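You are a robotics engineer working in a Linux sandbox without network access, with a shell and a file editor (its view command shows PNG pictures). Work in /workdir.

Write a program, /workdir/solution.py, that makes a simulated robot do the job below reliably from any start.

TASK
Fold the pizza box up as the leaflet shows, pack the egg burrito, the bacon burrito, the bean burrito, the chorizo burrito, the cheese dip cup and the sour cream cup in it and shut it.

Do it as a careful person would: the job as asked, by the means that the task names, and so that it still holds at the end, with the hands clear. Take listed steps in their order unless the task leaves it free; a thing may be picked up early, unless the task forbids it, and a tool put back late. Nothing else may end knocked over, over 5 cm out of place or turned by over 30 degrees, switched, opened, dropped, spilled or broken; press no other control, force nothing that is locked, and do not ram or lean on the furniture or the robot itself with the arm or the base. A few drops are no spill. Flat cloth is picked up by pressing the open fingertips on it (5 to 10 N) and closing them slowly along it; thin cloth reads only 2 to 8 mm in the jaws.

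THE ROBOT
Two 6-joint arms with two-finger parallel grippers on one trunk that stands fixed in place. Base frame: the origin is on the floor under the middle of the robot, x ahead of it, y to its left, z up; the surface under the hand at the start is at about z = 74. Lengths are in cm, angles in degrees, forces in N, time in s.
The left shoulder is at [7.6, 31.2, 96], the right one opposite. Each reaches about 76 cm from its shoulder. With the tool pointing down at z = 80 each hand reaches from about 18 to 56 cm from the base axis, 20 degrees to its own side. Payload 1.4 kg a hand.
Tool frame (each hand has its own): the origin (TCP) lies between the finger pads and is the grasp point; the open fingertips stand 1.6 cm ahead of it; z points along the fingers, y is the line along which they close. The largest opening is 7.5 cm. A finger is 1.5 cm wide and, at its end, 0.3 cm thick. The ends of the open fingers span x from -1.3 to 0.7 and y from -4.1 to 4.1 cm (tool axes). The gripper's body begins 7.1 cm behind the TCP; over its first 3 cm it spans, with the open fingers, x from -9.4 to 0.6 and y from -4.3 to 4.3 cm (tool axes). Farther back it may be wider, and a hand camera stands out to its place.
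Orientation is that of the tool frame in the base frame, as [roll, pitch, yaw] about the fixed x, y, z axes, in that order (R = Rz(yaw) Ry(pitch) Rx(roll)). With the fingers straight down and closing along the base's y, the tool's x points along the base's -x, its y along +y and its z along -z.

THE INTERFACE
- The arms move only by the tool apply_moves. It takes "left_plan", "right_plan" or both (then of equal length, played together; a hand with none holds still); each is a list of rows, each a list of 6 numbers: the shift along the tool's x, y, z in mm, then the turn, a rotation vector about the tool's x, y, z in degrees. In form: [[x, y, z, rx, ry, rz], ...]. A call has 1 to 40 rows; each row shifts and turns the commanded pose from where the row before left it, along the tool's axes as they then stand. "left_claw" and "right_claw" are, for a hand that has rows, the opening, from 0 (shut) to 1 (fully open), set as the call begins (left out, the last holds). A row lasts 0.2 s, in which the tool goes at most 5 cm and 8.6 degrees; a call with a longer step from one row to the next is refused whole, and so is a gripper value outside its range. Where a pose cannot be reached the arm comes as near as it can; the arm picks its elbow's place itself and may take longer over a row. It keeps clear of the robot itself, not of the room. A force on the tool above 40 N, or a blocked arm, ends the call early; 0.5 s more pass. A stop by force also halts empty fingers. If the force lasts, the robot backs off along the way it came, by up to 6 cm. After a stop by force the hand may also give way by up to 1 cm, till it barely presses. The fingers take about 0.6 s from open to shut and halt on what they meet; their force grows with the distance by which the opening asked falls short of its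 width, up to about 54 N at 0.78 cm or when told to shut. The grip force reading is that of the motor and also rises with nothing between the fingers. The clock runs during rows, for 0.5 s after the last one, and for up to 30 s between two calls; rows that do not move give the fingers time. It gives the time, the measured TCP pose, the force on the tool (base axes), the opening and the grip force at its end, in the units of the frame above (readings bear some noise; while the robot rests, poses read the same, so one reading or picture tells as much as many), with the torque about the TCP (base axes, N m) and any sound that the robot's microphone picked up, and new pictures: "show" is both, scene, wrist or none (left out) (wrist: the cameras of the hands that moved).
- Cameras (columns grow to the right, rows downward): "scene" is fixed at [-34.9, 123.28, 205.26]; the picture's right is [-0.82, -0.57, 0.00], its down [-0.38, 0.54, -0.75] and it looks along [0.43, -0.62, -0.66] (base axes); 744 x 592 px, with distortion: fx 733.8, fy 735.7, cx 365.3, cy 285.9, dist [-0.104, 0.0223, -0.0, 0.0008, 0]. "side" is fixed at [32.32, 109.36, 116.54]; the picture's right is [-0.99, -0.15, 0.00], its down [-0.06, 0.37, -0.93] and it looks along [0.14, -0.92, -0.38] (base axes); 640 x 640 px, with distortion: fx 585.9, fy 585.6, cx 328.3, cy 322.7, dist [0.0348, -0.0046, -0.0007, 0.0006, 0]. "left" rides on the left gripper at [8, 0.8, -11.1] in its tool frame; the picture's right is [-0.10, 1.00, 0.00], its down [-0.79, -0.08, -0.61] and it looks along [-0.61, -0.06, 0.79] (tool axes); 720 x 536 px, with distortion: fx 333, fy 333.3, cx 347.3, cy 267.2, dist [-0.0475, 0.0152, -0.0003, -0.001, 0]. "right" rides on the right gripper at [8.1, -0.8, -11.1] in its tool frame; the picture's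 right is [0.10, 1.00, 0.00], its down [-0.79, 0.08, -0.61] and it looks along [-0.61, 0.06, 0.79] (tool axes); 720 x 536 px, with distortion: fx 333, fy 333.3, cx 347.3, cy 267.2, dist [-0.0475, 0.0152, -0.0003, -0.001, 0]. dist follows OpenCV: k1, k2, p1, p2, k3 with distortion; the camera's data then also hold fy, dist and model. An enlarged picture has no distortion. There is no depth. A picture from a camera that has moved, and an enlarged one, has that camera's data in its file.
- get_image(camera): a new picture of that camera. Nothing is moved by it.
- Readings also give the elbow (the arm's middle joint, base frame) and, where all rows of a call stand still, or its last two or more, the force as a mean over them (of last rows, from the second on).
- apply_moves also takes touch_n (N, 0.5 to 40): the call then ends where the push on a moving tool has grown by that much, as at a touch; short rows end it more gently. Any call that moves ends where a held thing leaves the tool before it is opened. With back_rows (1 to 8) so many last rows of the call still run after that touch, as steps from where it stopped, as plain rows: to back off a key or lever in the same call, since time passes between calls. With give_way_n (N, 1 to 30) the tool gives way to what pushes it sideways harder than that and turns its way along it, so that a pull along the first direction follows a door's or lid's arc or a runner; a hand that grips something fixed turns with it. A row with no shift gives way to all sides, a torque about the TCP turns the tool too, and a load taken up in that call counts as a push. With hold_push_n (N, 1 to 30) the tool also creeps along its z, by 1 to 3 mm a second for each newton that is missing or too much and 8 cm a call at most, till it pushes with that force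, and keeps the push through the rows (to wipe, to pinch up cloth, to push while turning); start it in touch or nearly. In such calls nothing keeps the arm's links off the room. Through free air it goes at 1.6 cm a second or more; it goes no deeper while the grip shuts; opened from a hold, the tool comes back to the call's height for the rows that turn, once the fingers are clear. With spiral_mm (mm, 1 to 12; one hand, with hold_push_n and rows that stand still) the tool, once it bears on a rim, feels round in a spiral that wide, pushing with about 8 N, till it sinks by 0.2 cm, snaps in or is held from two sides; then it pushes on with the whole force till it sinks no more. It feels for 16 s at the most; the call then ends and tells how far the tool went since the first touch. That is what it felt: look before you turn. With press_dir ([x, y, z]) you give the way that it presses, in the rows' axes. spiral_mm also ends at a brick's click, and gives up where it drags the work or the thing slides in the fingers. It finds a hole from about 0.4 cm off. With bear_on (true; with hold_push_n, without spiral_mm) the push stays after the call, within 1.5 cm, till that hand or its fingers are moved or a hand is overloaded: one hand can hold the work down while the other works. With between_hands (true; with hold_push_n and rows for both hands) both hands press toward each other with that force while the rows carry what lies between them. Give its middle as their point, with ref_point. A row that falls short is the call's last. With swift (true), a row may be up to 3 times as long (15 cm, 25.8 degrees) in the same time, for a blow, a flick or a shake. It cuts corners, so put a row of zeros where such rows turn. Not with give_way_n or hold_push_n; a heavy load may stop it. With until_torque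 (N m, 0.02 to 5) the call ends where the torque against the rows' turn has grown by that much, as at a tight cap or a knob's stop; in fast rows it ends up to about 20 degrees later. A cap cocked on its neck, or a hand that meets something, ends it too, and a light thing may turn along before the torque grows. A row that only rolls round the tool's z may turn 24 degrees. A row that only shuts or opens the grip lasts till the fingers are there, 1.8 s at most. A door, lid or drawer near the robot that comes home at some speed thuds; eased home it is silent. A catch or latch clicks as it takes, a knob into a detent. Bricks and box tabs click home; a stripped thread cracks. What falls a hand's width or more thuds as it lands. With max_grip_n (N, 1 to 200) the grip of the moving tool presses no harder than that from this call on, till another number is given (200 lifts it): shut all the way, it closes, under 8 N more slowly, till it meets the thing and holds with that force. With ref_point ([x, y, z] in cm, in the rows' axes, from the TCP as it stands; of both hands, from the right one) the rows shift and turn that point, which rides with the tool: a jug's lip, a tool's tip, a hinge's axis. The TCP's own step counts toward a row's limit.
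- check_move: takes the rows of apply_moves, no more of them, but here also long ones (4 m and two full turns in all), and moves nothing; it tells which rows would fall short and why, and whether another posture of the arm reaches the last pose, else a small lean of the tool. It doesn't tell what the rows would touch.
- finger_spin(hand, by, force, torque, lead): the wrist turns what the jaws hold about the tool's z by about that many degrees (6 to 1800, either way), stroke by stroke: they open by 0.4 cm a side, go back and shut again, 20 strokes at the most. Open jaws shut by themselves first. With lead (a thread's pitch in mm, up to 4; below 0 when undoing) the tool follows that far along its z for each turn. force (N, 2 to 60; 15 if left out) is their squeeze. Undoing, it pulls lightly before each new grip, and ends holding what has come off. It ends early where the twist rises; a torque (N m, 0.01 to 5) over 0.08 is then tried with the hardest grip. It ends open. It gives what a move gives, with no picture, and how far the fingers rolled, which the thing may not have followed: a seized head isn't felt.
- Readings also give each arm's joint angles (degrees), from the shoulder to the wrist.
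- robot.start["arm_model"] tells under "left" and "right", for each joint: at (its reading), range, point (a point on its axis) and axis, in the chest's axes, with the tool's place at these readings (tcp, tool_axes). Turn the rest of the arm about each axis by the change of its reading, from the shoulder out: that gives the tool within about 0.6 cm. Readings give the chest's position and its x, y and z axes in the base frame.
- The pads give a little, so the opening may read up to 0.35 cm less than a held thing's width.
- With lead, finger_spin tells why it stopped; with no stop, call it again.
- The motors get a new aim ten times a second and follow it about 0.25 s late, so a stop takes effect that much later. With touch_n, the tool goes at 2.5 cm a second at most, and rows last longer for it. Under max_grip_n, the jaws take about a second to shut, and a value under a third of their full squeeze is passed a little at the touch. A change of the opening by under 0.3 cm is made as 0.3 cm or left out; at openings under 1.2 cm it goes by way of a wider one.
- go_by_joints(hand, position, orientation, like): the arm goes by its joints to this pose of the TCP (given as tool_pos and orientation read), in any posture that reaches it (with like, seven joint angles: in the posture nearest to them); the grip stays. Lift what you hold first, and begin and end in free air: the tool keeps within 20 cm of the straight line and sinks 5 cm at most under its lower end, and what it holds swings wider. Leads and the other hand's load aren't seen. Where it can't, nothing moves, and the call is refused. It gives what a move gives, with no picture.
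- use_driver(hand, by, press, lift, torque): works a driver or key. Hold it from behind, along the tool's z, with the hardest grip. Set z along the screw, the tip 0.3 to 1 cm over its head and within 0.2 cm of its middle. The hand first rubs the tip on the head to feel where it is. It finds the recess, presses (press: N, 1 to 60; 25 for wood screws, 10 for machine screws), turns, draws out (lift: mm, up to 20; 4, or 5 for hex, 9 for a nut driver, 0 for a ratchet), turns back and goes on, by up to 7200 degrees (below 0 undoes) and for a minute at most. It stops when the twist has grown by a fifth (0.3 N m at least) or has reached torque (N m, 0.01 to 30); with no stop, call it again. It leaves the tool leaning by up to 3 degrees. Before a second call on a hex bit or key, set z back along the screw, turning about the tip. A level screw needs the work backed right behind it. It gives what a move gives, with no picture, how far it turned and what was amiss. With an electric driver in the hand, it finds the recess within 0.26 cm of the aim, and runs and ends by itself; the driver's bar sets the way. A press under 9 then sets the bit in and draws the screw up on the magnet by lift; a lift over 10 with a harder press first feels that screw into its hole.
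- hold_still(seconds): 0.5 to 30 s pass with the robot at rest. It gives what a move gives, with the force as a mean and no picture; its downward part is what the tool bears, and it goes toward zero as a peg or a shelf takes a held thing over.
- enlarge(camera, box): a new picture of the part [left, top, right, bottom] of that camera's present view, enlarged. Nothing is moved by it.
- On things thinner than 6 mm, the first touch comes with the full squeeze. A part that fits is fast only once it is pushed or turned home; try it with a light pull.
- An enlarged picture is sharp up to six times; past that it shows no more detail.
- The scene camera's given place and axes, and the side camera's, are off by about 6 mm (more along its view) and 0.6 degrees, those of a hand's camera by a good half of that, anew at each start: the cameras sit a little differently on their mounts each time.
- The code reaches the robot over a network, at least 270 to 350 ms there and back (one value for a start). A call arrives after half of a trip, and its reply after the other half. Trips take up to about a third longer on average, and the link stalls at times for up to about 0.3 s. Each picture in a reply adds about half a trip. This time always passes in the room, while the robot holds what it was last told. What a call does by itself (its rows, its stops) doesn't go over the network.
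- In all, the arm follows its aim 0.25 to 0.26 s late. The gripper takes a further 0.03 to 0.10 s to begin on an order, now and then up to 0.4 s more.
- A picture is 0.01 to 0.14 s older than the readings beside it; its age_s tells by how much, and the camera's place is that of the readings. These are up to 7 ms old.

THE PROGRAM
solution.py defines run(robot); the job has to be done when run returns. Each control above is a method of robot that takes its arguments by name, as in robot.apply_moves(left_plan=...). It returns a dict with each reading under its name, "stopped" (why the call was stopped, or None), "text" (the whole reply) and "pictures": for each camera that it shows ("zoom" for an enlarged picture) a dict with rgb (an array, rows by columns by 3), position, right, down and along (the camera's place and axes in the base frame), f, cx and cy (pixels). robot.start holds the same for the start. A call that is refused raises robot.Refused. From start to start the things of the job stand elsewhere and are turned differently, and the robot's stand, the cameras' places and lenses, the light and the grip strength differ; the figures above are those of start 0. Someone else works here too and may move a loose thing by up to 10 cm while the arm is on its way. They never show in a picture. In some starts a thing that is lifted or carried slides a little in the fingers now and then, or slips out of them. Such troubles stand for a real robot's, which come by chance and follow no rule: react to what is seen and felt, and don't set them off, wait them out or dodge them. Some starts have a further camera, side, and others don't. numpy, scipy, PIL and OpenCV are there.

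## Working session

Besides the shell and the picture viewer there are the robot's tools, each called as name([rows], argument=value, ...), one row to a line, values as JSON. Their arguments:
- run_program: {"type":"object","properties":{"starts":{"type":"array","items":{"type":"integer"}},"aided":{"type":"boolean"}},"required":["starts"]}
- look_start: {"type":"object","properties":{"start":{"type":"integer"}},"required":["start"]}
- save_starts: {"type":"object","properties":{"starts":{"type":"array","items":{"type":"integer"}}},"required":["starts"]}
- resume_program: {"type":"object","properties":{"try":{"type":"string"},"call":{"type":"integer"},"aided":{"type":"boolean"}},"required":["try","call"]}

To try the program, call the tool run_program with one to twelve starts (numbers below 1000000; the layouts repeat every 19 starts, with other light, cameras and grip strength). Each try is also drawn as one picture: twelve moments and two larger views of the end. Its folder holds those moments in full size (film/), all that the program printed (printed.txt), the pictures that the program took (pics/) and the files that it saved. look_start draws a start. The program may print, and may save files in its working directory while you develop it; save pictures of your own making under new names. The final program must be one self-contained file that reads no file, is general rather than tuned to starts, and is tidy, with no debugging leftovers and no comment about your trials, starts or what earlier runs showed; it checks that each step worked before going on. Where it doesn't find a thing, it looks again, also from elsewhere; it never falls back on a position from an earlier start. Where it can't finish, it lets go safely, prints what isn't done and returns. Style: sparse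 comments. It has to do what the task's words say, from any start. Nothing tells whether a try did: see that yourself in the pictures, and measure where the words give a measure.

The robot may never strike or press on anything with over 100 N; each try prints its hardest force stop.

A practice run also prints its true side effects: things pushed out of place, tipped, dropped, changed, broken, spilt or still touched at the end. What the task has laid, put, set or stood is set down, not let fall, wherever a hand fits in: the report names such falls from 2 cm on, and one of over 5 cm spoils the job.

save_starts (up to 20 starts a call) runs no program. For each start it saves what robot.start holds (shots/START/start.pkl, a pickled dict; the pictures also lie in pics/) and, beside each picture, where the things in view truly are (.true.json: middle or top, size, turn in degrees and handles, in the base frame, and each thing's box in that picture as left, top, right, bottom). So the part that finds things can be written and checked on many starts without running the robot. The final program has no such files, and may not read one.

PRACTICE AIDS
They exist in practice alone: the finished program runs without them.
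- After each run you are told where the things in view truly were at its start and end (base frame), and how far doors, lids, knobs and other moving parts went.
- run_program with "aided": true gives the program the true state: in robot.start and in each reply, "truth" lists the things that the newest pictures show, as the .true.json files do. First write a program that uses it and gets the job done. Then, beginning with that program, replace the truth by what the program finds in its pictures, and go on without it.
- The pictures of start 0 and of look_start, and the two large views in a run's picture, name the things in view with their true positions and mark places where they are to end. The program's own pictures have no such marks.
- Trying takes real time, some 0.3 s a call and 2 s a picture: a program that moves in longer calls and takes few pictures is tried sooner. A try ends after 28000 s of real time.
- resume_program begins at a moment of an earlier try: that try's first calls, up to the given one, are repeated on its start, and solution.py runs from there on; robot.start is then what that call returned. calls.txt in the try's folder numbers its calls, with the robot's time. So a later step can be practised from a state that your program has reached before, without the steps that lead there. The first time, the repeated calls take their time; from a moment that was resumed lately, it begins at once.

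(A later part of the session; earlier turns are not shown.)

```bash
cd /workdir; cat dev/src/5_eyes.py dev/src/8_lid.py
```

```text
# ---------------------------------------------------------------- looking

# High poses of the left hand for a look round: x, y, z, lean and where it points to.
LOOKOUTS = ((29, 28, 98, 5, -35), (33, 12, 99, 12, -15), (32, 24, 100, 38, -10), (34, 44, 100, 24, 0), (28, 46, 98, 0, 20))
GROUND = np.column_stack(grid(range(0, 90), range(-80, 80), [TABLE])).reshape(90, 160, 3)


def merit(fits):
    return sum(fit.agree - fit.disagree for fit in fits)


def near_edge(bare):
    """The line along which the table begins, from a map of where it was seen."""
    y = np.arange(-55, 56)
    first = (bare[:-2] & bare[1:-1] & bare[2:])[:, y + 80].argmax(0) - .5
    lines = np.column_stack(grid(np.linspace(-.15, .15, 31), np.arange(5, 35, .5)))
    beyond = first - lines[:, :1] * y - lines[:, 1:]
    return lines[(np.maximum(1.2 - abs(beyond), 0) - .3 * (beyond > 1.2)).sum(1).argmax()]


def in_sight(cameras, points):
    """How well each hand camera sees each point; the fingers hide part of the picture's lower half."""
    local = at(inverse(cameras)[:, None], points)
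    across, down = np.moveaxis(local[..., :2] / np.maximum(local[..., 2:], 1), -1, 0)
    return ((abs(across) < 1) & (down > -.76)) * np.where(down < -.15, 1, .4 * (down < .3))


class Eyes(Cell):
    """Finding the things, and keeping the model of the box true."""

    def view(self, arm):
        view = View(self.robot.get_image(camera=arm.name)['pictures'][arm.name], arm)
        arm.mount = view.mount
        for each in self.arms:
            view.hide(*each.balls(each.joints(each.pose)[0], each.opening))
        return view

    def watch(self, arm, point, distance, heading=None):
        """A view from a hand that points at the point."""
        R, lean = stances((0, 12, 24, 36, 48))
        farther = np.array([0, 5, 11.])[:, None]
        ways = touch(point, R, UP * (distance + farther[..., None])).reshape(-1, 1, 4, 4)
        if heading is None:
            steep = unit(pos(ways @ arm.mount) - point)[..., 2].reshape(len(farther), -1)
            cost = norm(rotvec(rot(arm.pose).T @ R)) * .004 + 6 * (1 - steep)
        else:
            cost = 2 - 2 * R[:, :, 0] @ turn(UP, heading)[:, 0]
        self.travel(arm, ways[self.pick_way(arm, ways, (lean * .03 + farther * .15 + cost).ravel(), opening=7.5, free=0), 0], 7.5)
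        return self.view(arm)

    def look_round(self, aside=0.):
        views = []
        for arm in self.arms:
            self.park(self.other(arm))
            for x, y, z, lean, toward in LOOKOUTS:
                goal = pose((x, y * arm.side, z), upright(180 + toward * arm.side + aside, lean, toward * arm.side + aside))
                if self.room(arm, goal[None], 7.5, free=0)[0] > 0:
                    self.travel(arm, goal, 7.5)
                    views.append(self.view(arm))
        return views

    def tune(self, views):
        """Calibrate both arms on views of the flat blank. Tells whether most of the views agree afterwards."""
        for arm in self.arms:
            shifts = [shift for shift in (mount_shift(view) for view in views if view.arm is arm) if shift is not None]
            arm.shift = np.median(shifts, 0) if shifts else arm.shift
        spread = np.concatenate([[3, 3, 3, 1.5, 1.5, 1], np.zeros(6 + len(NAMES))])
        for first in (0, 2, 4):
            state = np.concatenate([np.zeros(6), self.place, self.angles])
            fits = [(view, fit_box(view, state, spread, (40, 28, 20, 14, 10, 7, 5, 3.5, 2.5, 2, 1.6)[first:])) for view in views]
            fits = [(view, fit) for view, fit in fits if fit.agree > 60 and fit.disagree < .25 * fit.agree]
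            self.place = calibrate(self.arms, fits, self.place)
            for view in views:
                view.locate()
        errors = [[norm(fit.state[3:6]) for view, fit in fits if view.arm is arm] for arm in self.arms]
        return all(len(error) > 1 and np.percentile(error, 75) < 1.1 for error in errors)

    def explore(self):
        """Find the blank, the leaflet and the food, and calibrate the arms."""
        for aside in (0, 20, -20):
            views = self.look_round(aside)
            for arm in self.arms:
                table = np.hstack([view.sample(GROUND[28:72, 28:140].reshape(-1, 3)) for view in views if view.arm is arm])
                table = table[:2, table[2] > -.45]
                arm.white[:2] += np.median(table[:, table[0] < np.percentile(table[0], 10) + .15], 1)
            start = np.concatenate([place_of((40, 0, 0)), self.angles])
            self.place = cover_box(views, start, np.concatenate([[4, 5, 0, 0, 0, 10], self.angles * 0]), self.random)[:6]
            self.tune(views)
            foot, sketches = find_leaflet(views)
            if sketches < 5:
                continue
            self.leaflet = flat(*foot) @ LEAFLET @ pose(U * 15.5), np.array([15.5, 21.3, .3])
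            for arm, along in ((self.right, (-15, 12)), (self.left, (33, 12))):
                for u, v, heading in ((-12, along[0], 140), (12, along[0], 90), (12, along[1], 220), (-12, along[1], 270)):
                    views.append(self.watch(arm, at(self.box, (u, v, 0)), 11, heading * arm.side))
                self.park(arm)
            if self.tune(views):
                break
        else:
            raise Failed('the blank and the leaflet could not be made out')
        self.leaflet = flat(*find_leaflet(views)[0]) @ LEAFLET @ pose(U * 15.5), self.leaflet[1]
        self.items = {name: self.guesses(views, name)[0] for name in SIZES}
        warmth, _, light, _ = np.stack([view.sample(GROUND) for view in views], 1)
        self.bare = np.where(np.isfinite(light), np.where((light > -.55) & (warmth > -.09), 1, -1), 0).sum(0) > 0
        self.edge = near_edge(self.bare)
        for name in SIZES:
            self.seek(name, views)

    def guesses(self, views, name):
        """Where the views show the thing, the likeliest spot first."""
        found, guesses = [find_item(view, name, (47, 0), (35, 70), self.leaflet) for view in views], []
        for spot, _ in sorted(found, key=lambda one: -one[1] * sum(like ** 4 for other, like in found if norm((other - one[0])[:2]) < 3)):
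            if all(norm((spot - other)[:2]) > 4 for other in guesses):
                guesses.append(spot)
        return guesses[:3]

    def confirm(self, name, guess, least=.55):
        arm = self.left if guess[1] > 5 else self.right
        if self.other(arm).side * pos(self.other(arm).pose)[1] < 30:
            self.park(self.other(arm))
        for distance in (13, 18):
            spot, like = find_item(self.watch(arm, (*guess[:2], TABLE + 2), distance), name, guess, 13, self.leaflet)
            if like > least:
                self.items[name] = spot
                if norm((spot - guess)[:2]) < 4:
                    return True
                guess = spot
        return False

    def seek(self, name, views=()):
        """Find a thing by a close look: where it was last seen, else wherever a look round shows it."""
        if name in self.items and self.confirm(name, self.items[name]):
            return
        for aside, least in ((0, .55), (20, .48), (-20, .4)):
            views = views or self.look_round(aside)
            if any(self.confirm(name, guess, least) for guess in self.guesses(views, name)):
                return
            views = ()
        raise Failed(f'the {name} could not be found')

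    def spread(self, loose=()):
        """How far the box's place and angles may be from what is thought."""
        stirred = (self.angles > 4) | np.isin(NAMES, EARS) & (max(map(self.angle, SIDES)) > 80)
        held = [*self.firm, *(('back', 'lid') if abs(self.place[3]) > 1 else ())]
        angles = np.where(np.isin(NAMES, loose), 15, 3 * stirred) * ~np.isin(NAMES, held)
        return np.array([1, 1, 0, 0, 0, 2, *angles], float)

    def match(self, views, start, spread):
        state, spread = np.concatenate([np.zeros(6), start]), np.concatenate([[.5, .5, .5, .25, .25, .25], spread])
        return [fit_box(view, state, spread) for view in views]

    def adopt(self, view, fits):
        """Take the box's place and angles from the fits, and the arm's error from that of the last view."""
        free = 6 + np.flatnonzero(np.diag(fits[0].doubt)[6:])
        weights = [np.linalg.inv(fit.doubt[np.ix_(free, free)]) for fit in fits]
        state = fits[-1].state.copy()
        state[free] = np.linalg.solve(sum(weights), sum(weight @ fit.state[free] for weight, fit in zip(weights, fits)))
        self.place, self.angles = state[PLACE], np.maximum(state[ANGLES], LEAST)
        view.arm.bias = rot(view.tool) @ state[3:6]

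    def aim(self, arm, way, panel='base'):
        """Look from the start of a way, and fit the way to where the panel is seen."""
        view, before, start = self.view(arm), self.frame(panel), np.concatenate([self.place, self.angles])
        fits = self.match([view], start, self.spread())
        if fits[0].disagree > .35 * fits[0].agree + 10:
            others = self.match([view], cover_box([view], start, self.spread(), self.random), self.spread())
            fits = others if merit(others) > max(merit(fits), 0) + 30 else fits
        if fits[0].agree > 20 and merit(fits) > 0:
            self.adopt(view, fits)
        moved = self.frame(panel) @ inverse(before) @ way
        if norm(pos(moved) - pos(way)).max() > 3 + min(self.misses, 2) * .5:
            raise Failed('the box has moved')
        return moved

    def telling(self, cameras, panel):
        """The share of the panel that each camera would see against the table, were its fold not as thought."""
        i = NAMES.index(panel)
        otherwise = np.where(np.isin(NAMES, panel), 60 * (self.angles[i] < 20), self.angles)
        frames = self.box @ panel_frames(np.array([self.angles, otherwise]))
        shares = 0
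        for one, other in (frames, frames[::-1]):
            points = at(one[i], CORNERS[i, :4] * .75 + CORNERS[i, :4].mean(0) * .25)
            depths = card_depth(other, (points - pos(cameras)[:, None]).reshape(-1, 3), np.repeat(pos(cameras), 4, 0))
            shares = shares + (np.isinf(depths).reshape(-1, 4) * in_sight(cameras, points)).mean(1) / 2
        return shares

    def overlook(self, arm, panels, earlier):
        """A view that takes in the base and the panels, from another side than the earlier ones."""
        corners = at((self.box @ panel_frames(self.angles))[:, None], CORNERS[:, :4])
        points = corners[np.isin(NAMES, ['base', *(panels or SIDES)])].reshape(-1, 3)
        R, lean = stances((0, 12, 24, 36, 48))
        far = np.array([26, 32, 38, 46.])[:, None, None]
        ways = touch(points.mean(0), R, (8 - .3 * far) * U + (far - 11) * UP).reshape(-1, 4, 4)
        cameras = np.array([*(view.camera() for view in earlier), *(ways @ arm.mount)])
        cost = 14 * (1 - in_sight(cameras, points).mean(1))
        for panel in panels:
            shares = self.telling(cameras, panel)
            cost -= 16 / len(panels) * np.minimum(shares + shares[:len(earlier)].sum() / 2, .3)
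        for camera in cameras[:len(earlier)]:
            cost += np.maximum(3 - norm(pos(cameras) - pos(camera)) / 8, 0)
        cost = cost[len(earlier):] + np.tile(lean * .02 + norm(rotvec(rot(arm.pose).T @ R)) * .004, len(far))
        self.travel(arm, ways[self.pick_way(arm, ways[:, None], cost - cost.min(), opening=7.5, free=0)], 7.5)
        return self.view(arm)

    def inspect(self, arm, *panels):
        """Gauge the box, and above all these panels, from two sides or more."""
        views = []
        for count in (2, 3, 4):
            while len(views) < count:
                views.append(self.overlook(arm, panels, views))
            spread = self.spread(panels if count == 2 else [name for name, angle in zip(NAMES, self.angles) if angle > 4 or name in panels])
            start = cover_box(views, np.concatenate([self.place, self.angles]), spread * (count - 1), self.random)
            for _ in range(2):
                fits = self.match(views, start, np.minimum(spread, 8))
                self.adopt(views[-1], fits)
                start = np.concatenate([self.place, self.angles])
            if merit(fits) > max(60, (1.05 - .1 * count) * sum(fit.agree for fit in fits)):
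                return
# ---------------------------------------------------------------- folding the lid


class Lid(Tray):
    """The leaflet's steps for the back wall, the lid, its wings and its flap."""

    @property
    def slope(self):
        return self.angle('back') + self.angle('lid')

    def bring(self, spots, merit):
        """Take the front wall, unless it is held already, and bear down on it where merit(the holder's poses) is best."""
        holder = self.right
        if not .3 < holder.opening < 2:
            self.park(self.left)
            self.grip_wall(holder, self.wall_way(holder, ['front'], (2, 0, 4, -3), (), []))
        for _ in range(2):
            grip = inverse(self.box) @ holder.pose
            spot = self.best_spot(spots, lambda: min(1.5, merit([self.box @ grip]), 10 * self.own_room(holder, self.box @ grip, 1., [])[0]))
            self.carry(holder, spot, 8)
            self.inspect(self.left, *(('back',) if self.slope > 4 else BACK_EARS))
            if merit(None) > -20:
                break

    def squeeze_way(self, arm, ear, others=None):
        """The way of an open hand that runs along the side wall and takes the ear with it."""
        side = -1 if ear == BACK_EARS[0] else 1
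        points = np.array([(9.65, 13.8, 9), (9.65, 13.8, 2.7), (9.65, 8.2, 2.7), (9.85, 7.3, 2.7)]) * [side, 1, 1]
        heading, lean = grid((-90, 90), range(-28, 29, 7))
        R = upright(heading) @ turn(V, lean)
        edges = spin(R[:, None], SHUT_FINGERS * [1, 0, 1] - TIP)
        lead = np.where(edges[..., 2] < 2.8, edges[..., 1], 0).min(1)
        ways = self.box @ touch(points - lead[:, None, None] * V, R[:, None])
        best, score = self.choose(arm, ways, abs(lean) * .05, others=others, opening=7., skip=[ear, PANELS[ear][0]])
        return score, ways[best]

    def squeeze_ear(self, arm, ear):
        """Press a folded back ear nearly flat against its side wall, so that it springs back clear of the back wall."""
        way = self.viable(arm, self.squeeze_way(arm, ear))
        self.travel(arm, way[0], 7.)
        way = self.aim(arm, way)
        self.move(arm, way[1], 4)
        pushes = arm.pushing(way[2:4], self.box[:3, 1] * -1.5)
        self.move(arm, pushes[0], 8)
        self.move(arm, pushes[1], 4, 4.5)
        self.move(arm, way[3], 6, 1.2)
        self.move(arm, way[[3, 2, 1]], (3, 2, 4), 7.)
        self.move(arm, way[0], 3)
        self.expect(ear, 88)

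    def back_ear(self, ear):
        arm = self.left
        spots = np.vstack([self.spot, near_spots(FLAT_SPOT, (0, -2.5, 2.5), (0, 4, -4, 7), (0, 8, -8))])
        self.bring(spots, lambda held: min(way(arm, ear, held)[0] for way in (self.pinch_way, self.squeeze_way)))
        if self.angle(ear) < 60:
            self.pinch_fold(arm, ear)
        self.squeeze_ear(arm, ear)
        self.inspect(arm, ear)

    def lid_way(self, slopes, radius):
        """Ways of a shut hand that pushes the lid from behind, while the lid stands at these slopes."""
        slopes = np.array(slopes, float)
        angles = np.tile(self.angles, (len(slopes), 1))
        angles[:, NAMES.index('back')] = np.minimum(slopes * .85, 90)
        angles[:, NAMES.index('lid')] = slopes - angles[:, NAMES.index('back')]
        frames = self.box @ panel_frames(angles)[:, NAMES.index('lid')]
        u, swing, roll, least = grid((0, -4, 4), range(-45, 46, 15), range(0, 360, 15), (25, 35, 45))
        drop = np.clip(slopes - 90, least[:, None], 55)
        R = rot(self.box) @ turn(UP, swing[:, None]) @ turn(U, drop - 90) @ turn(UP, roll[:, None]) @ DOWN
        ways = touch(at(frames, u[:, None, None] * U + np.multiply.outer(radius, V) - UP * .5), R)
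        return ways, abs(swing) * .015 + abs(u) * .1 + least * .02 + 2 * abs(R[:, 0, 2, 0]), frames[:, :3, 2]

    def raise_way(self, arm):
        ways, cost, normals = self.lid_way(np.linspace(12, 95, 7), 22.5 if self.angle('flap') < 20 else 18.3)
        ways = np.concatenate([pose(self.box[:3, 1] * 7 + UP) @ ways[:, :1], ways], 1)
        best, score = self.choose(arm, ways, cost, others=[], skip=LID)
        return score, ways[best], normals

    def raise_lid(self):
        """Tip the box to get a finger under the lid, and stand the back wall up with it."""
        arm, holder = self.left, self.right
        self.bring(near_spots(TRAY_SPOT, (0, -2.5, 2.5), (0, -3, 3), (0, 8)), lambda held: self.raise_way(arm)[0])
        *plan, normals = self.raise_way(arm)
        way, grip = self.viable(arm, plan), holder.pose
        tilted = self.box @ pose(V * -10.8, turn(U, 16 - min(self.slope, 8))) @ pose(V * 10.8) @ inverse(self.box) @ grip
        self.travel(arm, way[0], 0)
        self.move(holder, [grip, blend(grip, tilted, .5), tilted], 4)
        self.move(arm, way[1], 6)
        self.move(holder, [blend(grip, tilted, .5), grip, holder.pushing(grip, -UP * 8)], 4)
        self.move(arm, arm.pushing(way[2:], normals[1:]), 3)
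        self.move(arm, way[-2::-1], 2)
        self.expect('back', 18)
        self.expect('lid', 2)
        self.inspect(arm, 'back')

    def lid_edge(self, panel):
        """Crease a wing or the flap while the other hand holds the front wall. A lid that has sunk leaves no room for a finger."""
        arm = self.left
        if self.slope < (12 if self.misses else 6):
            self.raise_lid()
        self.bring(near_spots(TRAY_SPOT, (0, -3, 3), (0, -4), (0, -4, 4, -8, 8, -12, 12)), lambda held: self.pinch_way(arm, panel, held)[0])
        self.pinch_fold(arm, panel)
        self.inspect(arm, panel)

    def rocked(self, degrees):
        """The box's place once the tray has tipped back about its rear crease."""
        tipped = self.box @ pose(V * 10.66, turn(U, -degrees)) @ pose(V * -10.66)
        return np.array([*pos(tipped), self.place[3] - degrees, *self.place[4:]])

    def lid_press_way(self, holder, wings):
        """The way of a shut hand that presses the lid flat on the table, clear of the hand at the wings."""
        place = self.place
        frames = np.array([box_pose(self.rocked(self.slope * share)) for share in np.linspace(0, 1, 5)])
        frames = frames @ panel_frames(self.angles)[NAMES.index('lid')]
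        self.place = self.rocked(self.slope)
        sweeps = [self.sweep_way(self.other(holder), wing, []) for wing in wings]
        R, lean = stances((0, 12, 24, 36, 45))
        u, s = grid((0, -2, 2), (9, 6, 3))
        spots = at(frames, np.column_stack([u, s, u * 0 + .2])[:, None])
        spots = np.concatenate([spots[:, :1] + UP * 4, spots], 1)
        ways = touch(spots[:, None], R[:, None]).reshape(-1, 6, 4, 4)
        best, score = self.choose(holder, ways[:, [0, -1]], (lean * .02 + (9 - s[:, None]) * .2).ravel(), np.outer([0, -22], UP),
                                  others=[T for sweep in sweeps for T in sweep[1][1::3]], skip=['lid'])
        self.place = place
        return min(score, *(sweep[0] for sweep in sweeps)), ways[best]

    def square_wings(self, wings):
        arm, holder = self.left, self.right
        if self.lid_press_way(holder, wings)[0] < -2:
            wings = wings[:1]
        self.arrange(lambda: self.lid_press_way(holder, wings)[0], near_spots(TRAY_SPOT, (0, -2, 2, -4), (0, 3), (0, 6, -6, 12)))
        way = self.viable(holder, self.lid_press_way(holder, wings))
        self.park(arm)
        self.travel(holder, way[0], 0)
        self.move(holder, [*way[1:], holder.pushing(way[-1], -UP * 22)], 3)
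        self.place = self.rocked(self.slope)
        for wing in wings:
            self.overfold(arm, wing)
        self.park(arm)
        self.move(holder, way[::-1], 2)
        self.place = place_of(self.rocked(self.place[3])[[0, 1, 5]])
        self.park(holder)
        self.inspect(arm, 'back', *WINGS)

    def tuck_way(self):
        """Ways of a shut hand whose flat side pushes the flap's edge in behind the front wall."""
        u, swing, lean = grid((0, 3, -3, 5, -5), (0, -12, 12), range(-30, 31, 10))
        R = rot(self.box) @ turn(V, lean) @ upright(90 + swing)
        points = u[:, None, None] * U + [(0, -17, 12), (0, -14, 8.4), (0, -12.3, 7.9), (0, -11.2, 7.3), (0, -10.1, 7.), (0, -9.3, 6.9)]
        return touch(at(self.box, points), R[:, None], (.55, 0, 1.6)), abs(u) * .1 + abs(swing) * .05 + abs(lean) * .03

    def tuck_flap(self, arm, way):
        """Push the flap in; a finger that the front wall stops comes again higher up."""
        inward = self.box[:3, 1]
        for higher in (0, .7, 1.4):
            self.settle(arm, pose(UP * higher) @ way[1])
            self.move(arm, arm.pushing(pose(UP * higher) @ way[2:], np.outer((.5, 2, 3.5, 5), inward)), 5)
            if (pos(way[-1]) - pos(arm.pose)) @ inward < .2:
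                return

    def press_rim(self, arm, tuck):
        """Press the front wall's top home, inner edge first, since holding the box by it draws its tabs up."""
        rim = touch(at(tuck[-2], TIP) + self.box[:3, 1] * 1.1 - UP * 1.2, turn(self.box[:3, 0], -6) @ rot(tuck[-2]))
        self.settle(arm, pose(UP * 1.2) @ rim)
        self.move(arm, arm.pushing(np.array([rim] * 3), np.outer((-8, -25, 0), UP)), 5)
        self.move(arm, tuck[0], 3)

    def shut(self):
        """Swing the lid over with one hand, tuck the flap in with the other, and press the lid and the front wall home."""
        arm, tucker = self.left, self.right
        self.park(arm)
        self.inspect(tucker)
        slopes = np.array([22, 35, 50, 70, 90, 110, 130, 150, 158, 170, 180.])
        slopes = np.r_[max(self.slope - 7 - self.slope / 10, 4), np.maximum(slopes, min(self.slope, 150))]
        radii = np.interp(slopes, (22, 50, 90, 130, 150), (18.3, 17.5, 15, 11, 10))
        tucks, cost = self.tuck_way()
        tuck = tucks[self.pick_way(tucker, tucks, cost, skip=NAMES, others=[])]
        ways, cost, normals = self.lid_way(slopes, radii)
        ways = np.concatenate([pose(self.box[:3, 1] * 6 + UP * 2) @ ways[:, :1], ways], 1)
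        apart = self.own_room(arm, ways[:, -3:], 0, [tuck[-1]])[0].min(1)
        way = ways[self.pick_way(arm, ways, cost - np.minimum(apart, 1) * 3, others=[], skip=LID)]
        loaded = arm.pushing(way[1:], normals * (22 / radii)[:, None])
        self.park(tucker)
        self.travel(arm, way[0], 0)
        self.move(arm, way[1], 6)
        self.move(arm, loaded[1:9], 3)
        self.expect('back', 90)
        self.expect('lid', 60)
        self.travel(tucker, tuck[0], 0)
        self.move(arm, loaded[9], 3)
        self.tuck_flap(tucker, tuck)
        self.move(arm, arm.pushing(way[[11, 11, 12]], normals[[10, 10, 11]] * np.array([[6], [9], [9]])), 6)
        self.move(tucker, pose(UP * .8 - self.box[:3, 1] * .3) @ tuck[-2], 3)
        self.move(arm, arm.pushing(way[-1], normals[-1] * 15), 4)
        self.move(tucker, tuck[0], 3)
        self.lift_off(arm)
        self.expect('lid', 90)
        self.expect('flap', 90)
        self.park(arm)
        self.press_rim(tucker, tuck)
        self.inspect(tucker, 'lid', 'flap')
```

```bash
cd /workdir; cat dev/src/9_pack.py dev/src/z_job.py
```

```text
# ---------------------------------------------------------------- the food

# Where each thing goes in the box frame.
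BERTHS = dict(zip(BURRITOS + CUPS, [(-2.9, 7.6), (-2.9, 3.), (-2.9, -1.6), (-2.9, -6.2), (5.8, 6.), (5.8, -.8)]))


def grasps(name):
    """Tool poses for taking and for setting down a thing that stands at the origin, and what speaks against each."""
    if name in BURRITOS:
        heading, pitch, roll = grid((0, 180), range(-54, 55, 6), range(-48, 49, 6))
    else:
        heading, pitch, roll = grid(range(0, 360, 10), range(-55, 56, 5), (0, -9, 9, -17, 17))
    R = turn(UP, heading) @ turn(U, roll) @ turn(V, pitch) @ DOWN
    middle = UP * (1.8 if name in BURRITOS else 2.4)
    depth = np.minimum(.8, (1.65 - 2 * sin(abs(roll))) / cos(roll)) if name in BURRITOS else 1 / cos(pitch)
    spot = TIP - np.outer(depth, UP)
    level = turn(UP, heading) @ turn(V, pitch) @ DOWN
    return touch(middle, R, spot), touch(middle, level, spot), (pitch / 30) ** 2 + (roll / (20 if name in BURRITOS else 8)) ** 2


def core_of(name):
    """The middles of balls that fill the thing."""
    return np.outer((-3.5, 0, 3.5) if name in BURRITOS else (0,), U) + UP * 1.9


def graded(room, cost):
    return np.minimum(room, 1.5) - cost + np.where(room < 0, room * 10 - 30, 0)


class Packer(Lid):
    """Moving the food."""

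    def taking(self, arm, name, spot):
        """The score of each grasp for taking the thing up at the spot."""
        holds, _, cost = grasps(name)
        grips = flat(*spot) @ holds
        ways = np.stack([grips @ pose(UP * -7), grips, pose(UP * 3) @ grips], 1)
        return graded(self.room(arm, ways, 6., skip=[name], free=0, others=[]).min(1), cost)

    def ease(self, name):
        return max(self.taking(arm, name, self.items[name]).max() for arm in self.arms)

    def setting(self, arm, name, rests, berth):
        """The score of each of the tool's poses for setting the thing down."""
        ways = pose(np.outer([8, .9] if berth else [4, 0], UP)) @ rests[:, None]
        skip = [name, *(self.packed if berth else ())]
        return graded(self.room(arm, ways, 4.7 if berth else 6., skip=skip, free=6 * berth, others=[]).min(1), 0)

    def transfer_plan(self, name, spots, berth):
        """The best hand, grasp, spot and last pose for moving the thing; earlier spots are preferred."""
        (holds, rests, _), plans = grasps(name), []
        for arm in self.arms:
            taking = self.taking(arm, name, self.items[name])
            few = np.argsort(-taking)[:400]
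            for i, spot in enumerate(spots if taking.max() > -60 else ()):
                for extra in (0, 180) if name in BURRITOS else range(0, 360, 45):
                    ends = flat(*spot + UP * extra) @ rests[few]
                    scores = taking[few] + self.setting(arm, name, ends, berth) - i * .1
                    plans.append((scores.max(), arm, holds[few[scores.argmax()]], spot, ends[scores.argmax()]))
        score, arm, *plan = max(plans, key=lambda one: one[0], default=(-99, self.right))
        return arm, *self.viable(arm, (score, plan))

    def recheck(self, arm, name):
        """Look at the thing from the hand that is about to take it."""
        view, known = self.view(arm), self.items[name]
        spot, like = find_item(view, name, known, 12, self.leaflet)
        change = np.array([*(spot - known)[:2], (spot[2] - known[2] + 90) % 180 - 90])
        line = unit(pos(view.camera()) - (*known[:2], TABLE + 3))
        if line[2] < .7 and like < (.3 if self.misses < 2 else .6):
            return
        if like < .3 or norm(change / [1, 1, 8]) > 3:
            self.seek(name)
            raise Failed(f'the {name} has moved')
        if line[2] < .7:
            # A grazing view tells little about the distance.
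            along = unit(line * [1, 1, 0])
            change -= along * (change @ along) * (1 - line[2] ** 2)
        self.items[name] = known + change

    def take(self, arm, name, hold):
        """Grip the thing. A hand that is rolled sets its lower finger on the table and slides it up to the thing."""
        self.travel(arm, flat(*self.items[name]) @ hold @ pose(UP * -7), 7.)
        arm.bias = np.zeros(3)
        self.recheck(arm, name)
        grip = flat(*self.items[name]) @ hold
        rolled = abs(grip[2, 1]) > .3
        across = grip[:3, 1] * np.sign(grip[2, 1]) * rolled
        outward = unit(across * [1, 1, 0])
        above = pose(across * 1.5 - outward * 1.8) @ grip @ pose(UP * -3.5)
        self.move(arm, above @ pose(UP * -.5), opening=7. if rolled else 6.2)
        self.settle(arm, above)
        self.move(arm, arm.goal @ pose(UP * 3.5), 6)
        if rolled:
            self.move(arm, pose(outward * 2.4) @ arm.goal, 6)
            self.move(arm, arm.pushing(pose(outward * .6) @ grip, -UP * 1.5), 5, 5.)
        self.move(arm, arm.goal, 9, 0, 5.5)
        arm.load = np.column_stack([at(inverse(hold), core_of(name)), np.full(len(core_of(name)), 2.2)])

    def deliver(self, arm, end, berth):
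        """Lift the held thing and lower it at its end pose. Tells whether it got there."""
        with suppress(Failed):
            if self.move(arm, pose(UP * 3.5 - arm.pose[:3, 2] * [5, 5, 0]) @ arm.pose, 6) and arm.opening > 3:
                self.travel(arm, pose(UP * (8 if berth else 3)) @ end)
                self.settle(arm, pose(UP * (3.9 if berth else 3.1)) @ (self.aim(arm, end) if berth else end))
                return arm.opening > 3 and self.move(arm, pose(UP * -3) @ arm.goal, 5)
        return False

    def transfer(self, name, spots, berth=False):
        if self.ease(name) < .5:
            self.seek(name)
        arm, hold, spot, end = self.transfer_plan(name, spots, berth)
        self.park(self.other(arm))
        self.take(arm, name, hold)
        source = self.items.pop(name)
        done = self.deliver(arm, end, berth)
        if not done and arm.opening > 3:
            self.deliver(arm, flat(*source) @ hold, False)
        arm.load, self.items[name] = None, spot if done else np.array([*pos(arm.pose)[:2], source[2]])
        self.set_grip(arm, arm.opening + .7 if done and berth else 6.2)
        self.move(arm, pose(UP * 7) @ arm.goal, 4)
        if not done:
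            self.seek(name)
            raise Failed(f'the {name} did not get to its place')
        return arm

    def work_blocks(self):
        """Where the card and the hands go while the box is folded."""
        blocks = [(flat(*spot) @ pose(V * 9.5), np.array([18, 33.5, 9])) for spot in np.linspace(self.spot, FLAT_SPOT, 4)]
        return blocks + [(flat(38, 9, 0), np.array([22, 39, 9]))]

    def in_the_way(self):
        return [name for name, spot in self.items.items()
                if min(block_gap(at(flat(*spot), core_of(name)), 2.2, block) for block in self.work_blocks()) < 0]

    def set_aside(self, name, blocks):
        """Move the thing to a free part of the table within easy reach, outside the blocks."""
        side = 1 if self.items[name][1] > 8 else -1
        spots = np.column_stack(grid(range(24, 60, 2), np.arange(20, 64, 2) * side, range(0, 180, 30 if name in BURRITOS else 180)))
        cores = at(flat(*spots.T)[:, None], core_of(name))
        gap = np.min([block_gap(cores, 2.2, block) for block in [self.leaflet, *self.item_blocks([name])]], 0)
        outside = np.min([block_gap(cores, 2.2, block) for block in blocks], 0)
        x, y, _ = np.moveaxis(at(flat(*spots.T)[:, None], RING * 7.5) - GROUND[0, 0], -1, 0).round().astype(int)
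        cost = (np.maximum(abs(norm(spots[:, :2] - (6, 30 * side)) - 40) - 5, 0) * .2 + norm(spots[:, :2] - self.items[name][:2]) * .04
                + np.maximum(4.5 - gap, 0) * 3 + np.maximum(1.5 - outside, 0) * 4
                + np.maximum(12 - self.bare[x, y].sum(1), 0) ** 2 * .5 + 100 * (gap < 1))
        self.transfer(name, spots[np.argsort(cost)[:12:2]])

    def clear_one(self):
        self.set_aside(max(self.in_the_way(), key=self.ease), self.work_blocks())

    def berth(self, name):
        return np.array([*at(self.box, np.array([*BERTHS[name], 0]))[:2], self.place[5]])

    def pack(self, name):
        """Put the thing in its berth; one that is hard to reach is first fetched nearer and taken anew."""
        if self.ease(name) < -1:
            self.set_aside(name, [(self.box @ pose(V * 9.5), np.array([15, 27, 9]))])
        arm = self.transfer(name, [self.berth(name)], True)
        if find_item(self.view(arm), name, self.items[name], 2.5, self.leaflet)[1] < .1:
            self.seek(name)
        if norm((self.items[name] - self.berth(name))[:2]) < 2.5:
            self.packed.append(name)
# ---------------------------------------------------------------- the job

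class Job(Packer):
    """The steps in their order, each tried again until it is seen to have worked."""

    def below(self, panels, angle):
        return [panel for panel in panels if self.angle(panel) < angle]

    def let_go(self):
        """Both hands off the work; one that the other is in the way of gets a second turn."""
        low = [arm for arm in sorted(self.arms, key=lambda one: -pos(one.pose)[2]) if pos(arm.pose)[2] < TABLE + 14]
        for arm in low * 2:
            with suppress(Failed):
                if arm in low:
                    self.lift_off(arm, 4.5 if .08 < arm.opening < 4.5 else None)
                    low.remove(arm)
        if self.place is not None:
            self.place = place_of(self.spot)
        for arm in self.arms:
            self.park(arm)

    def achieve(self, what, missing, step, panels=(), tries=4, needed=True):
        upset, before = False, None
        for attempt in range(tries + 1):
            try:
                if upset:
                    self.let_go()
                    self.inspect(self.right, *panels)
                upset, lack = False, missing()
                self.misses, before = (self.misses + 1) * (lack == before), lack
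                if not lack:
                    return
                if attempt < tries:
                    step()
            except Failed as trouble:
                print(f'{what}: {trouble}')
                upset = True
        self.misses = 0
        if needed:
            raise Failed(f'{what} did not work')

    def go_to(self, spot):
        def best():
            return self.best_spot(near_spots(spot, (0, -2, 2, -4), (0, -3, 3), (0, 6, -6, 12)), lambda: 0)

        self.achieve('moving the box', lambda: norm((best() - self.spot) / [1, 1, 2]) > 2.5, lambda: self.shift_box(best()), needed=False)

    def square(self, what, panels, least, needed=True):
        self.achieve(what, lambda: self.below(panels, least), lambda: self.square_up(self.below(panels, least)),
                     panels, 2 + 2 * needed, needed)

    def front_step(self):
        """What the front wall needs next."""
        front, fold = self.angle('front'), self.angle('top') + self.angle('inner')
        if front < (24 if fold > 50 else 28):
            return self.pull_front if fold > 50 else self.front_wall
        return self.lock_front if front < 78 or front + fold < 245 else None

    def back_wall(self):
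        """A back wall that did not come up has met an ear."""
        for ear in BACK_EARS if self.misses else ():
            self.back_ear(ear)
        self.raise_lid()

    def fold_tray(self):
        self.achieve('clearing the table', self.in_the_way, self.clear_one, tries=12, needed=False)
        self.achieve('raising the side walls', lambda: self.below(SIDES, 50), self.side_wall, SIDES, 24)
        self.go_to(FLAT_SPOT)
        self.square('squaring the side walls', SIDES, 79, False)
        self.square('folding the front ears', FRONT_EARS, 66)
        self.achieve('locking the front wall', self.front_step, lambda: self.front_step()(), FRONT, 9)
        self.firm = SIDES + FRONT_EARS + FRONT
        for panel in self.firm:
            self.expect(panel, 90)

    def fold_lid(self):
        for ear in BACK_EARS:
            self.achieve(f'folding the {ear}', lambda: self.below([ear], 81), lambda: self.back_ear(ear), [ear])
        self.achieve('raising the back wall', lambda: self.slope < 15, self.back_wall, ['back'])
        for panel in (*WINGS, 'flap'):
            self.achieve(f'folding the {panel}', lambda: self.below([panel], 30), lambda: self.lid_edge(panel), [panel])
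        self.bring(near_spots(TRAY_SPOT, (0, -2, 2), (0, -3, 3), (0, 6, -6)), lambda held: 0)
        self.let_go()
        self.achieve('squaring the wings', lambda: self.below(WINGS, 82), lambda: self.square_wings(self.below(WINGS, 82)), WINGS, 6, False)
        self.achieve('raising the back wall', lambda: self.slope < 9, self.raise_lid, ['back'])
        self.let_go()

    def fill(self):
        self.go_to(TRAY_SPOT)
        for name in SIZES:
            self.achieve(f'packing the {name}', lambda: name not in self.packed, lambda: self.pack(name), tries=6)

    def close(self):
        self.achieve('shutting the box', lambda: self.slope < 172, self.shut, ['lid'])

    def work(self):
        stages = {'finding the things': self.explore, 'folding the tray': self.fold_tray, 'folding the lid': self.fold_lid,
                  'packing the food': self.fill, 'shutting the box': self.close}
        try:
            for name, stage in list(stages.items()):
                stage()
                del stages[name]
        except (Failed, self.robot.Refused) as trouble:
            print(f'Stopped: {trouble}. Not done: {", ".join(stages)}.')
        with suppress(Failed, self.robot.Refused):
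            self.let_go()


def run(robot):
    Job(robot).work()
```

```bash
cd /workdir; cat dev/lab.py dev/aid.py dev/replay.py dev/m dev/pm dev/py; ls runs | tail -45
```

```text
"""offline planning helper"""
import sys,time; sys.path.insert(0,'/workdir/dev')
from core import *
np.set_printoptions(suppress=True,precision=1,linewidth=200)
def leaf(x,y,a): return (flat(x,y,a)@pose(R=turn(V,-60))@pose((15.5,0,0)),np.array([15.5,21.3,.3]))
class Off(Job):
    def __init__(s,place,up=(),foot=(60,0,0),**angles):
        s.left,s.right=s.arms=Arm('left'),Arm('right'); s.items={}; s.leaflet=leaf(*foot); s.angles=np.zeros(len(NAMES)); s.random=np.random.default_rng(0); s.firm=(); s.packed=[]; s.edge=(0,15); s.misses=0; s.clicks=0
        s.place=place_of(place)
        for a in s.arms: a.aim=a.reading=pose((27,46*a.side,100),DOWN)
        for n in up: s.expect(n,90)
        for n,a in angles.items(): s.expect(n.replace('_',' '),a)
    def why(s,arm,way,opening=0,skip=()):
        q,slack=arm.joints(way); m,r=arm.balls(q,opening)
        print('q',q[[0,len(q)//2,-1]].round().tolist()); print('slack',slack); print('bar',block_gap(m,r,CROSSBAR)); print('table',(m[...,4:,2]-r[4:]).min(-1)-74); print('leaf',block_gap(m,r,s.leaflet))
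        for n,b in zip([n for n in NAMES if n not in skip],s.panel_blocks(skip)):
            g=block_gap(m[...,FINGER_BALLS:,:],r[FINGER_BALLS:],b)
            if g.min()<1: print(n,g)
TRAY=SIDES+FRONT_EARS+FRONT+BACK_EARS
def zx(T): return f'z={np.round(T[:3,2],2).tolist()} x={np.round(T[:3,0],2).tolist()}'
class Dry(Off):
    """follows every command exactly; no pictures"""
    def play(s,arm,aims,options):
        arm.aim=arm.reading=aims[-1]; c=options.get(arm.name+'_claw'); s.n=getattr(s,'n',0)+1
        if c is not None: arm.opening=c*7.5 or (.8 if 'max_grip_n' in options and options['max_grip_n']<100 else 0)
        z=at(np.array(aims),TIP)[:,2].min()-TABLE
        return {'stopped':None}
    def take_over(s,arm): arm.astray=False
    def view(s,arm): return None
    def aim(s,arm,way,panel='base'): s.frame(panel); return way
    def inspect(s,arm,*panels):
        arm.mount=pose((8,0,-11),turn(V,-37)@turn(UP,90)); s.spread(panels); s.overlook(arm,panels,[]); print('  inspect',arm.name,panels,s.spot)
    def choose(s,arm,ways,*a,**k):
        b,sc=super().choose(arm,ways,*a,**k); f=sys._getframe(1)
        if f.f_code.co_name=='pick_way': f=f.f_back
        if sc<0 and not getattr(s,'mute',0): print('   choose',f.f_code.co_name,arm.name,round(sc,1))
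        return b,sc
    def best_spot(s,*a):
        s.mute=1; t=time.time(); r=super().best_spot(*a); s.mute=0; print('   spot',r,round(time.time()-t,1),'s'); return r
    def achieve(s,what,*a,**k): print(what); return super().achieve(what,*a,**k)
def restore(run,call,cls=None):
    import pickle
    fh=open(f'/workdir/runs/{run}/state.pkl','rb'); S=None
    try:
        while 1:
            x=pickle.load(fh)
            if x[1]>call: break
            S=x
    except EOFError: pass
    s=(cls or Off)((38,0,0)); s.__dict__.update(S[2]); return s
"""practice harness: logging, truth, resume"""
import sys,pickle,glob,time,builtins,copy,traceback
sys.path.insert(0,'/workdir/dev')
import core
from core import *
np.set_printoptions(suppress=True,precision=1,linewidth=200)
TN={'far side':'right side','near side':'left side','far front ear':'right front ear','far back ear':'right back ear','near front ear':'left front ear','near back ear':'left back ear','front':'front wall','top':'wall top','inner':'inner wall','back':'back wall','lid':'lid','far wing':'right lid wing','near wing':'left lid wing','flap':'lid flap'}
SHORT={n:''.join(w[0] for w in n.split()) if ' ' in n else n for n in NAMES}
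_log=open('log.txt','w'); _txt=open('text.txt','w')
def log(*a): builtins.print(*a,file=_log,flush=True)
core.print=lambda *a,**k:(log('PRINT',*a),builtins.print(*a,**k))
def fmt(angles,least=1.5): return ' '.join(f'{SHORT[n]}={a:.0f}' for n,a in zip(NAMES,angles) if abs(a)>least)
class Spy:
    def __init__(s,robot):
        s.r=robot; s.start=robot.start; s.Refused=robot.Refused; s.n=0; s.truth={}; s.fresh=set(); s.take(robot.start); s.cell=None; s.t=robot.start['t']
    def take(s,r):
        if r.get('truth'): s.fresh={t['name'] for t in r['truth']}
        for t in r.get('truth') or []: s.truth[t['name']]=t
        s.t=r.get('t',getattr(s,'t',0)) or getattr(s,'t',0)
    def __getattr__(s,name):
        def call(**k):
            r=getattr(s.r,name)(**k); s.n+=1; s.last=r; s.take(r); builtins.print('#',s.n,name,r['text'],file=_txt,flush=True)
            if name=='apply_moves':
                extra=[l for l in r['text'].split('\n') if l and not l.startswith(('left_','right_','t:','chest','head','left joints','right joints','stops so far'))]
                if extra: log('   TXT',s.n,extra)
            return r
        return call
    def state(s):
        t=s.truth.get('pizza box')
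        if not t: return None,None
        return np.array([*t['centre'][:2],74,0,0,t['yaw']],float),np.array([s.truth.get('pizza box '+TN.get(n,''),{}).get('now',0) for n in NAMES],float)
    def items(s): return {n:np.array([*t['centre'][:2],t.get('yaw',0)],float) for n,t in s.truth.items() if n in SIZES}
class Logged:
    most={}; peek_cam=None; show=None; quiet=False; tag=''; peek=(); mute=0
    def __init__(s,robot,resume=None):
        s.spy=Spy(robot); s.old=None
        if robot.start['t']>0:
            for f in sorted(glob.glob('/workdir/runs/*/state.pkl'))[::-1]:
                S=[]; fh=open(f,'rb')
                try:
                    while 1: S.append(pickle.load(fh))
                except EOFError: pass
                c=[x for x in S if x[0]<=robot.start['t']+.06]
                if c and robot.start['t']-c[-1][0]<8 and all(norm(robot.start[b.name+'_tool_pos']-pos(b.reading))<.3 for b in c[-1][2]['arms']):
                    s.old=c[-1]; log('resumed from',f,c[-1][1]); break
            else: log('resumed without state')
        super().__init__(s.spy); s.spy.cell=s
        if s.old:
            for a,b in zip(s.arms,s.old[2]['arms']): b.__dict__={**a.__dict__,**b.__dict__}
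            s.__dict__.update(s.old[2])
        s.spy.n+=resume or 0
        s.fh=open('state.pkl','wb')
    def take_over(s,arm):
        if not s.old or hasattr(s,'fh'): super().take_over(arm)
    def save(s):
        pickle.dump((s.spy.t,s.spy.n,{k:v for k,v in s.__dict__.items() if k not in('robot','spy','fh','tag','quiet','old','mute','peek','seen','most','peek_cam','show','limit')}),s.fh); s.fh.flush()
    def move(s,arm,*a,**k):
        if s.spy.t>getattr(s,'limit',1e9): raise KeyboardInterrupt('time')
        ok=super().move(arm,*a,**k); s.save(); f=sys._getframe(1); names=[]
        while f and len(names)<2: names.append(f'{f.f_code.co_name}:{f.f_lineno}'); f=f.f_back
        if s.peek and names[0].split(':')[0] in s.peek: cam=s.peek_cam or arm.name; s.robot.get_image(camera=cam); s.record(cam,s.spy.last['pictures'][cam]); s.save(); names[0]+=' ['+s.brief()+']'
        if not s.quiet:
            B=inverse(s.box) if s.place is not None else np.eye(4)
            log(f"#{s.spy.n} {'<'.join(names)} {arm.name[0]} tip={at(B@arm.pose,TIP)} F={rot(B)@arm.force()} w={arm.opening:.2f} g={arm.grip:.0f}"+('' if ok else ' STOP'))
        return ok
    def brief(s):
        pl,an=s.spy.state(); t=s.spy.truth['pizza box']
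        return f"{pl[[0,1,5]]} t{t['tilt']} "+fmt([a if 'pizza box '+TN.get(n,'') in s.spy.fresh and (not s.show or n in s.show) else 0 for n,a in zip(NAMES,an)])
    def record(s,camera,picture,**more):
        arm=getattr(s,camera,None); p=dict(picture); p['rgb']=cv2.imencode('.jpg',p['rgb'],[cv2.IMWRITE_JPEG_QUALITY,97,cv2.IMWRITE_JPEG_SAMPLING_FACTOR,cv2.IMWRITE_JPEG_SAMPLING_FACTOR_444])[1]
        pickle.dump(dict(n=s.spy.n,camera=camera,picture=p,reading=arm and arm.reading,shift=arm and arm.shift,opening=arm and arm.opening,force=arm and arm.force(),truth=s.spy.state(),fresh=s.spy.fresh,items=s.spy.items(),raw=s.spy.truth.get('pizza box'),**more),open(f'look_{s.spy.n:04d}.pkl','wb'))
def load(run,pat='*'):
    for f in sorted(glob.glob(f'/workdir/runs/{run}*/look_{pat}.pkl')):
        d=pickle.load(open(f,'rb')); d['picture']['rgb']=cv2.imdecode(d['picture']['rgb'],1); d['file']=f; yield d
_find=core.find_item
def _logged_find(view,name,middle,reach,leaflet):
    r=_find(view,name,middle,reach,leaflet)
    if np.max(reach)<13: log(f'   FIND {name} {reach} {r[0]} like={r[1]:.2f} el={unit(pos(view.camera())-(*middle[:2],77))[2]:.2f} was {middle}')
    return r
core.find_item=_logged_find
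class J(Logged,Job):
    limit=2900
    def view(s,arm):
        v=super().view(arm); s.seen=s.spy.n; s.both=getattr(s,'both',set())|s.spy.fresh
        s.record(arm.name,s.spy.last['pictures'][arm.name],place=None if s.place is None else s.place.copy(),angles=s.angles.copy(),firm=s.firm,known=dict(s.items),arms=copy.deepcopy(s.arms)); s.save(); return v
    def true_text(s):
        pl,an=s.spy.state()
        if pl is None: return ''
        an=[a if 'pizza box '+TN.get(n,'') in s.spy.fresh else 0 for n,a in zip(NAMES,an)]
        return f" | TRUE {pl[[0,1,5]]} t{s.spy.truth['pizza box']['tilt']} {fmt(an)}"
    def match(s,*a):
        f=super().match(*a); s.fitted=[(int(x.agree),int(x.disagree)) for x in f]; return f
    def aim(s,arm,way,*a):
        try: return super().aim(arm,way,*a)
        finally: s.save(); log(f'#{s.seen} AIM {arm.name[0]} {s.fitted} {s.spot} b={arm.bias} {fmt(s.angles)}'+s.true_text())
    def inspect(s,arm,*panels):
        s.both=set(); n=s.spy.n; before=(s.place.copy(),s.angles.copy()); super().inspect(arm,*panels); s.spy.fresh=s.both; s.save()
        pickle.dump((n,s.spy.n,panels,before,s.spy.state(),s.both),open(f'insp_{s.spy.n:04d}.pkl','wb'))
        log(f'#{s.seen} LOOK {arm.name[0]} {s.fitted} {s.spot} b={arm.bias} {fmt(s.angles)}'+s.true_text())
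    def tune(s,views):
        ok=super().tune(views); log('TUNE',ok,len(views),s.spot,*[f'{a.offsets} {a.shift} {a.white*100}' for a in s.arms],s.true_text()); return ok
    def confirm(s,name,guess,*a):
        ok=super().confirm(name,guess,*a); log(f'#{s.seen} CONFIRM',name,ok,guess,s.items.get(name),'| TRUE',s.spy.items().get(name)); s.save(); return ok
    def choose(s,arm,ways,*a,**k):
        b,sc=super().choose(arm,ways,*a,**k); f=sys._getframe(1)
        if f.f_code.co_name=='pick_way': f=f.f_back
        if s.mute or f.f_code.co_name in('park','watch','overlook') and sc>-20: return b,sc
        R=rot(ways[b,min(1,ways.shape[1]-1)]); log(f'   choose {f.f_code.co_name} {arm.name[0]} {sc:.1f} z={np.round(R[:,2],2).tolist()} x={np.round(R[:,0],2).tolist()}'); return b,sc
    def best_spot(s,*a):
        s.mute=1; r=super().best_spot(*a); s.mute=0; log('   spot',r); return r
    def transfer_plan(s,name,*a):
        r=super().transfer_plan(name,*a); G=flat(*s.items[name])@r[1]; log(f'   transfer {name} {r[0].name} ease={s.ease(name):.1f} z={G[:3,2].round(2).tolist()} roll={G[2,1]:.2f} from {s.items[name]} to {r[2]} | TRUE {s.spy.items().get(name)}'); return r
    def transfer(s,name,*a):
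        try: return super().transfer(name,*a)
        finally:
            s.robot.get_image(camera='scene'); t=s.spy.truth.get(name,{}); log(f'#{s.spy.n} PUT {name} {s.items.get(name)} | TRUE {t.get("centre")} {t.get("yaw")} t{t.get("tilt")}'); s.save()
    def achieve(s,what,missing,step,*a,**k):
        def logged():
            log(f'STEP {what} #{s.spy.n} t={s.spy.t:.0f} cpu={time.process_time():.0f}'); count[0]+=1
            if count[0]>s.most.get(what.split()[0],99): raise KeyboardInterrupt(what)
            step()
        count=[0]
        return super().achieve(what,missing,logged,*a,**k)
    def stages(s,*names):
        try:
            for n in names: log(f'STAGE {n} #{s.spy.n} t={s.spy.t:.0f}'); getattr(s,n)()
            log(f'ALLDONE #{s.spy.n} t={s.spy.t:.0f} cpu={time.process_time():.0f}')
        except (Failed,KeyboardInterrupt) as e: log('GAVE UP',e,f'#{s.spy.n}'); builtins.print('gave up',e)
        except Exception: log('CRASH',traceback.format_exc()); builtins.print(traceback.format_exc()[-400:])
"""views of an unaided run, rebuilt from its pictures"""
import sys,glob,json,pickle,os; sys.path.insert(0,'/workdir/dev')
from lab import *
from viz import draw,sheet,label,tool
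def fmt(angles,least=1.5): return ' '.join(f'{n}={a:.0f}' for n,a in zip(NAMES,angles) if abs(a)>least)
class Replay(Off):
    def __init__(s,run):
        super().__init__((40,0,0)); s.dir=f'/workdir/runs/{run}/pics/'
        S=pickle.load(open(f'/workdir/shots/{run.split("start")[1]}/start.pkl','rb')); s.given={}
        for a in s.arms:
            s.given[a.name]=inverse(tool(S,a.name))@s.cam(S['pictures'][a.name])
        s.files={int(os.path.basename(f).split('_')[0]):os.path.basename(f)[:-4] for f in glob.glob(s.dir+'*.png') if '000_' not in f}
    @staticmethod
    def cam(p): return pose(p['position'],Rotation.from_matrix(np.column_stack([p['right'],p['down'],p['along']])).as_matrix())
    def get(s,n,opening=7.5):
        name=s.files[n]; arm=getattr(s,name.split('_')[1]); p=json.load(open(s.dir+name+'.json')); bgr=cv2.imread(s.dir+name+'.png'); p['rgb']=bgr[...,::-1]
        arm.reading=arm.aim=s.cam(p)@inverse(s.given[arm.name]); arm.opening=opening
        v=View(p,arm); v.bgr=bgr; arm.mount=v.mount
        v.hide(*arm.balls(arm.joints(arm.pose)[0],opening)); return v
    def setup(s,first=8,more=8):
        ns=sorted(s.files); views=[s.get(n) for n in ns[:first]]
        for arm in s.arms:
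            table=np.hstack([view.sample(GROUND[28:72,28:140].reshape(-1,3)) for view in views if view.arm is arm]); table=table[:2,table[2]>-.45]
            arm.white[:2]+=np.median(table[:,table[0]<np.percentile(table[0],10)+.15],1)
        s.place=cover_box(views,np.concatenate([place_of((40,0,0)),s.angles]),np.concatenate([[4,5,0,0,0,10],s.angles*0]),s.random)[:6]
        s.tune(views); views+=[s.get(n) for n in ns[first:first+more]]; ok=s.tune(views); print('tune',ok,s.spot,[a.offsets for a in s.arms])
#!/usr/bin/env python3
# usage: m [run] [first:last] [cols] [width]  -> /tmp/a.png from look_*.pkl
import sys,glob,pickle,cv2,numpy as np
sys.path.insert(0,'/workdir/dev')
from viz import sheet,label
a=sys.argv[1:]+[None]*4
d=sorted(glob.glob(f'/workdir/runs/{a[0] if a[0] not in(None,"-") else ""}*'))[-1]
lo,hi=map(int,(a[1] or '0:9999').split(':')); ims=[]
for f in sorted(glob.glob(d+'/look_*.pkl')):
    n=int(f[-8:-4])
    if lo<=n<=hi:
        x=pickle.load(open(f,'rb')); ims.append(label(np.ascontiguousarray(cv2.imdecode(x['picture']['rgb'],1)[...,::-1]),f"{n} {x['camera'][0]}"))
sheet(ims,int(a[2] or 4),int(a[3] or 360)); print(d,len(ims))
#!/usr/bin/env python3
# usage: pm run lo:hi cols width -> /tmp/a.png from pics
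import sys,glob,cv2,numpy as np,os
sys.path.insert(0,'/workdir/dev')
from viz import sheet,label
a=sys.argv[1:]+[None]*4
d=sorted(glob.glob(f'/workdir/runs/{a[0]}*'))[-1]
lo,hi=map(int,(a[1] or '0:9999').split(':')); ims=[]
for f in sorted(glob.glob(d+'/pics/*.png'),key=lambda f:int(os.path.basename(f).split('_')[0])):
    n=int(os.path.basename(f).split('_')[0])
    if lo<=n<=hi: ims.append(label(cv2.imread(f),os.path.basename(f)[:-4]))
sheet(ims,int(a[2] or 4),int(a[3] or 360)); print(d,len(ims))
#!/bin/bash
PYTHONPATH=$PYTHONPATH:/workdir/dev python3 "$@"
080_start3
080_start4
080_start5
080_start6
080_start8
081_start13
082_start15
083_start19
083_start22
083_start26
083_start28
083_start30
083_start31
083_start32
083_start33
083_start34
083_start35
083_start36
083_start37
084_start20
084_start21
084_start23
084_start24
084_start25
084_start27
084_start28
084_start29
084_start35
084_start37
084_start38
084_start52
085_start1007
085_start1010
085_start1013
085_start1014
085_start1016
085_start1018
085_start1019
085_start1020
085_start1022
085_start1023
085_start1024
085_start1025
087_start1014
088_start1014
```

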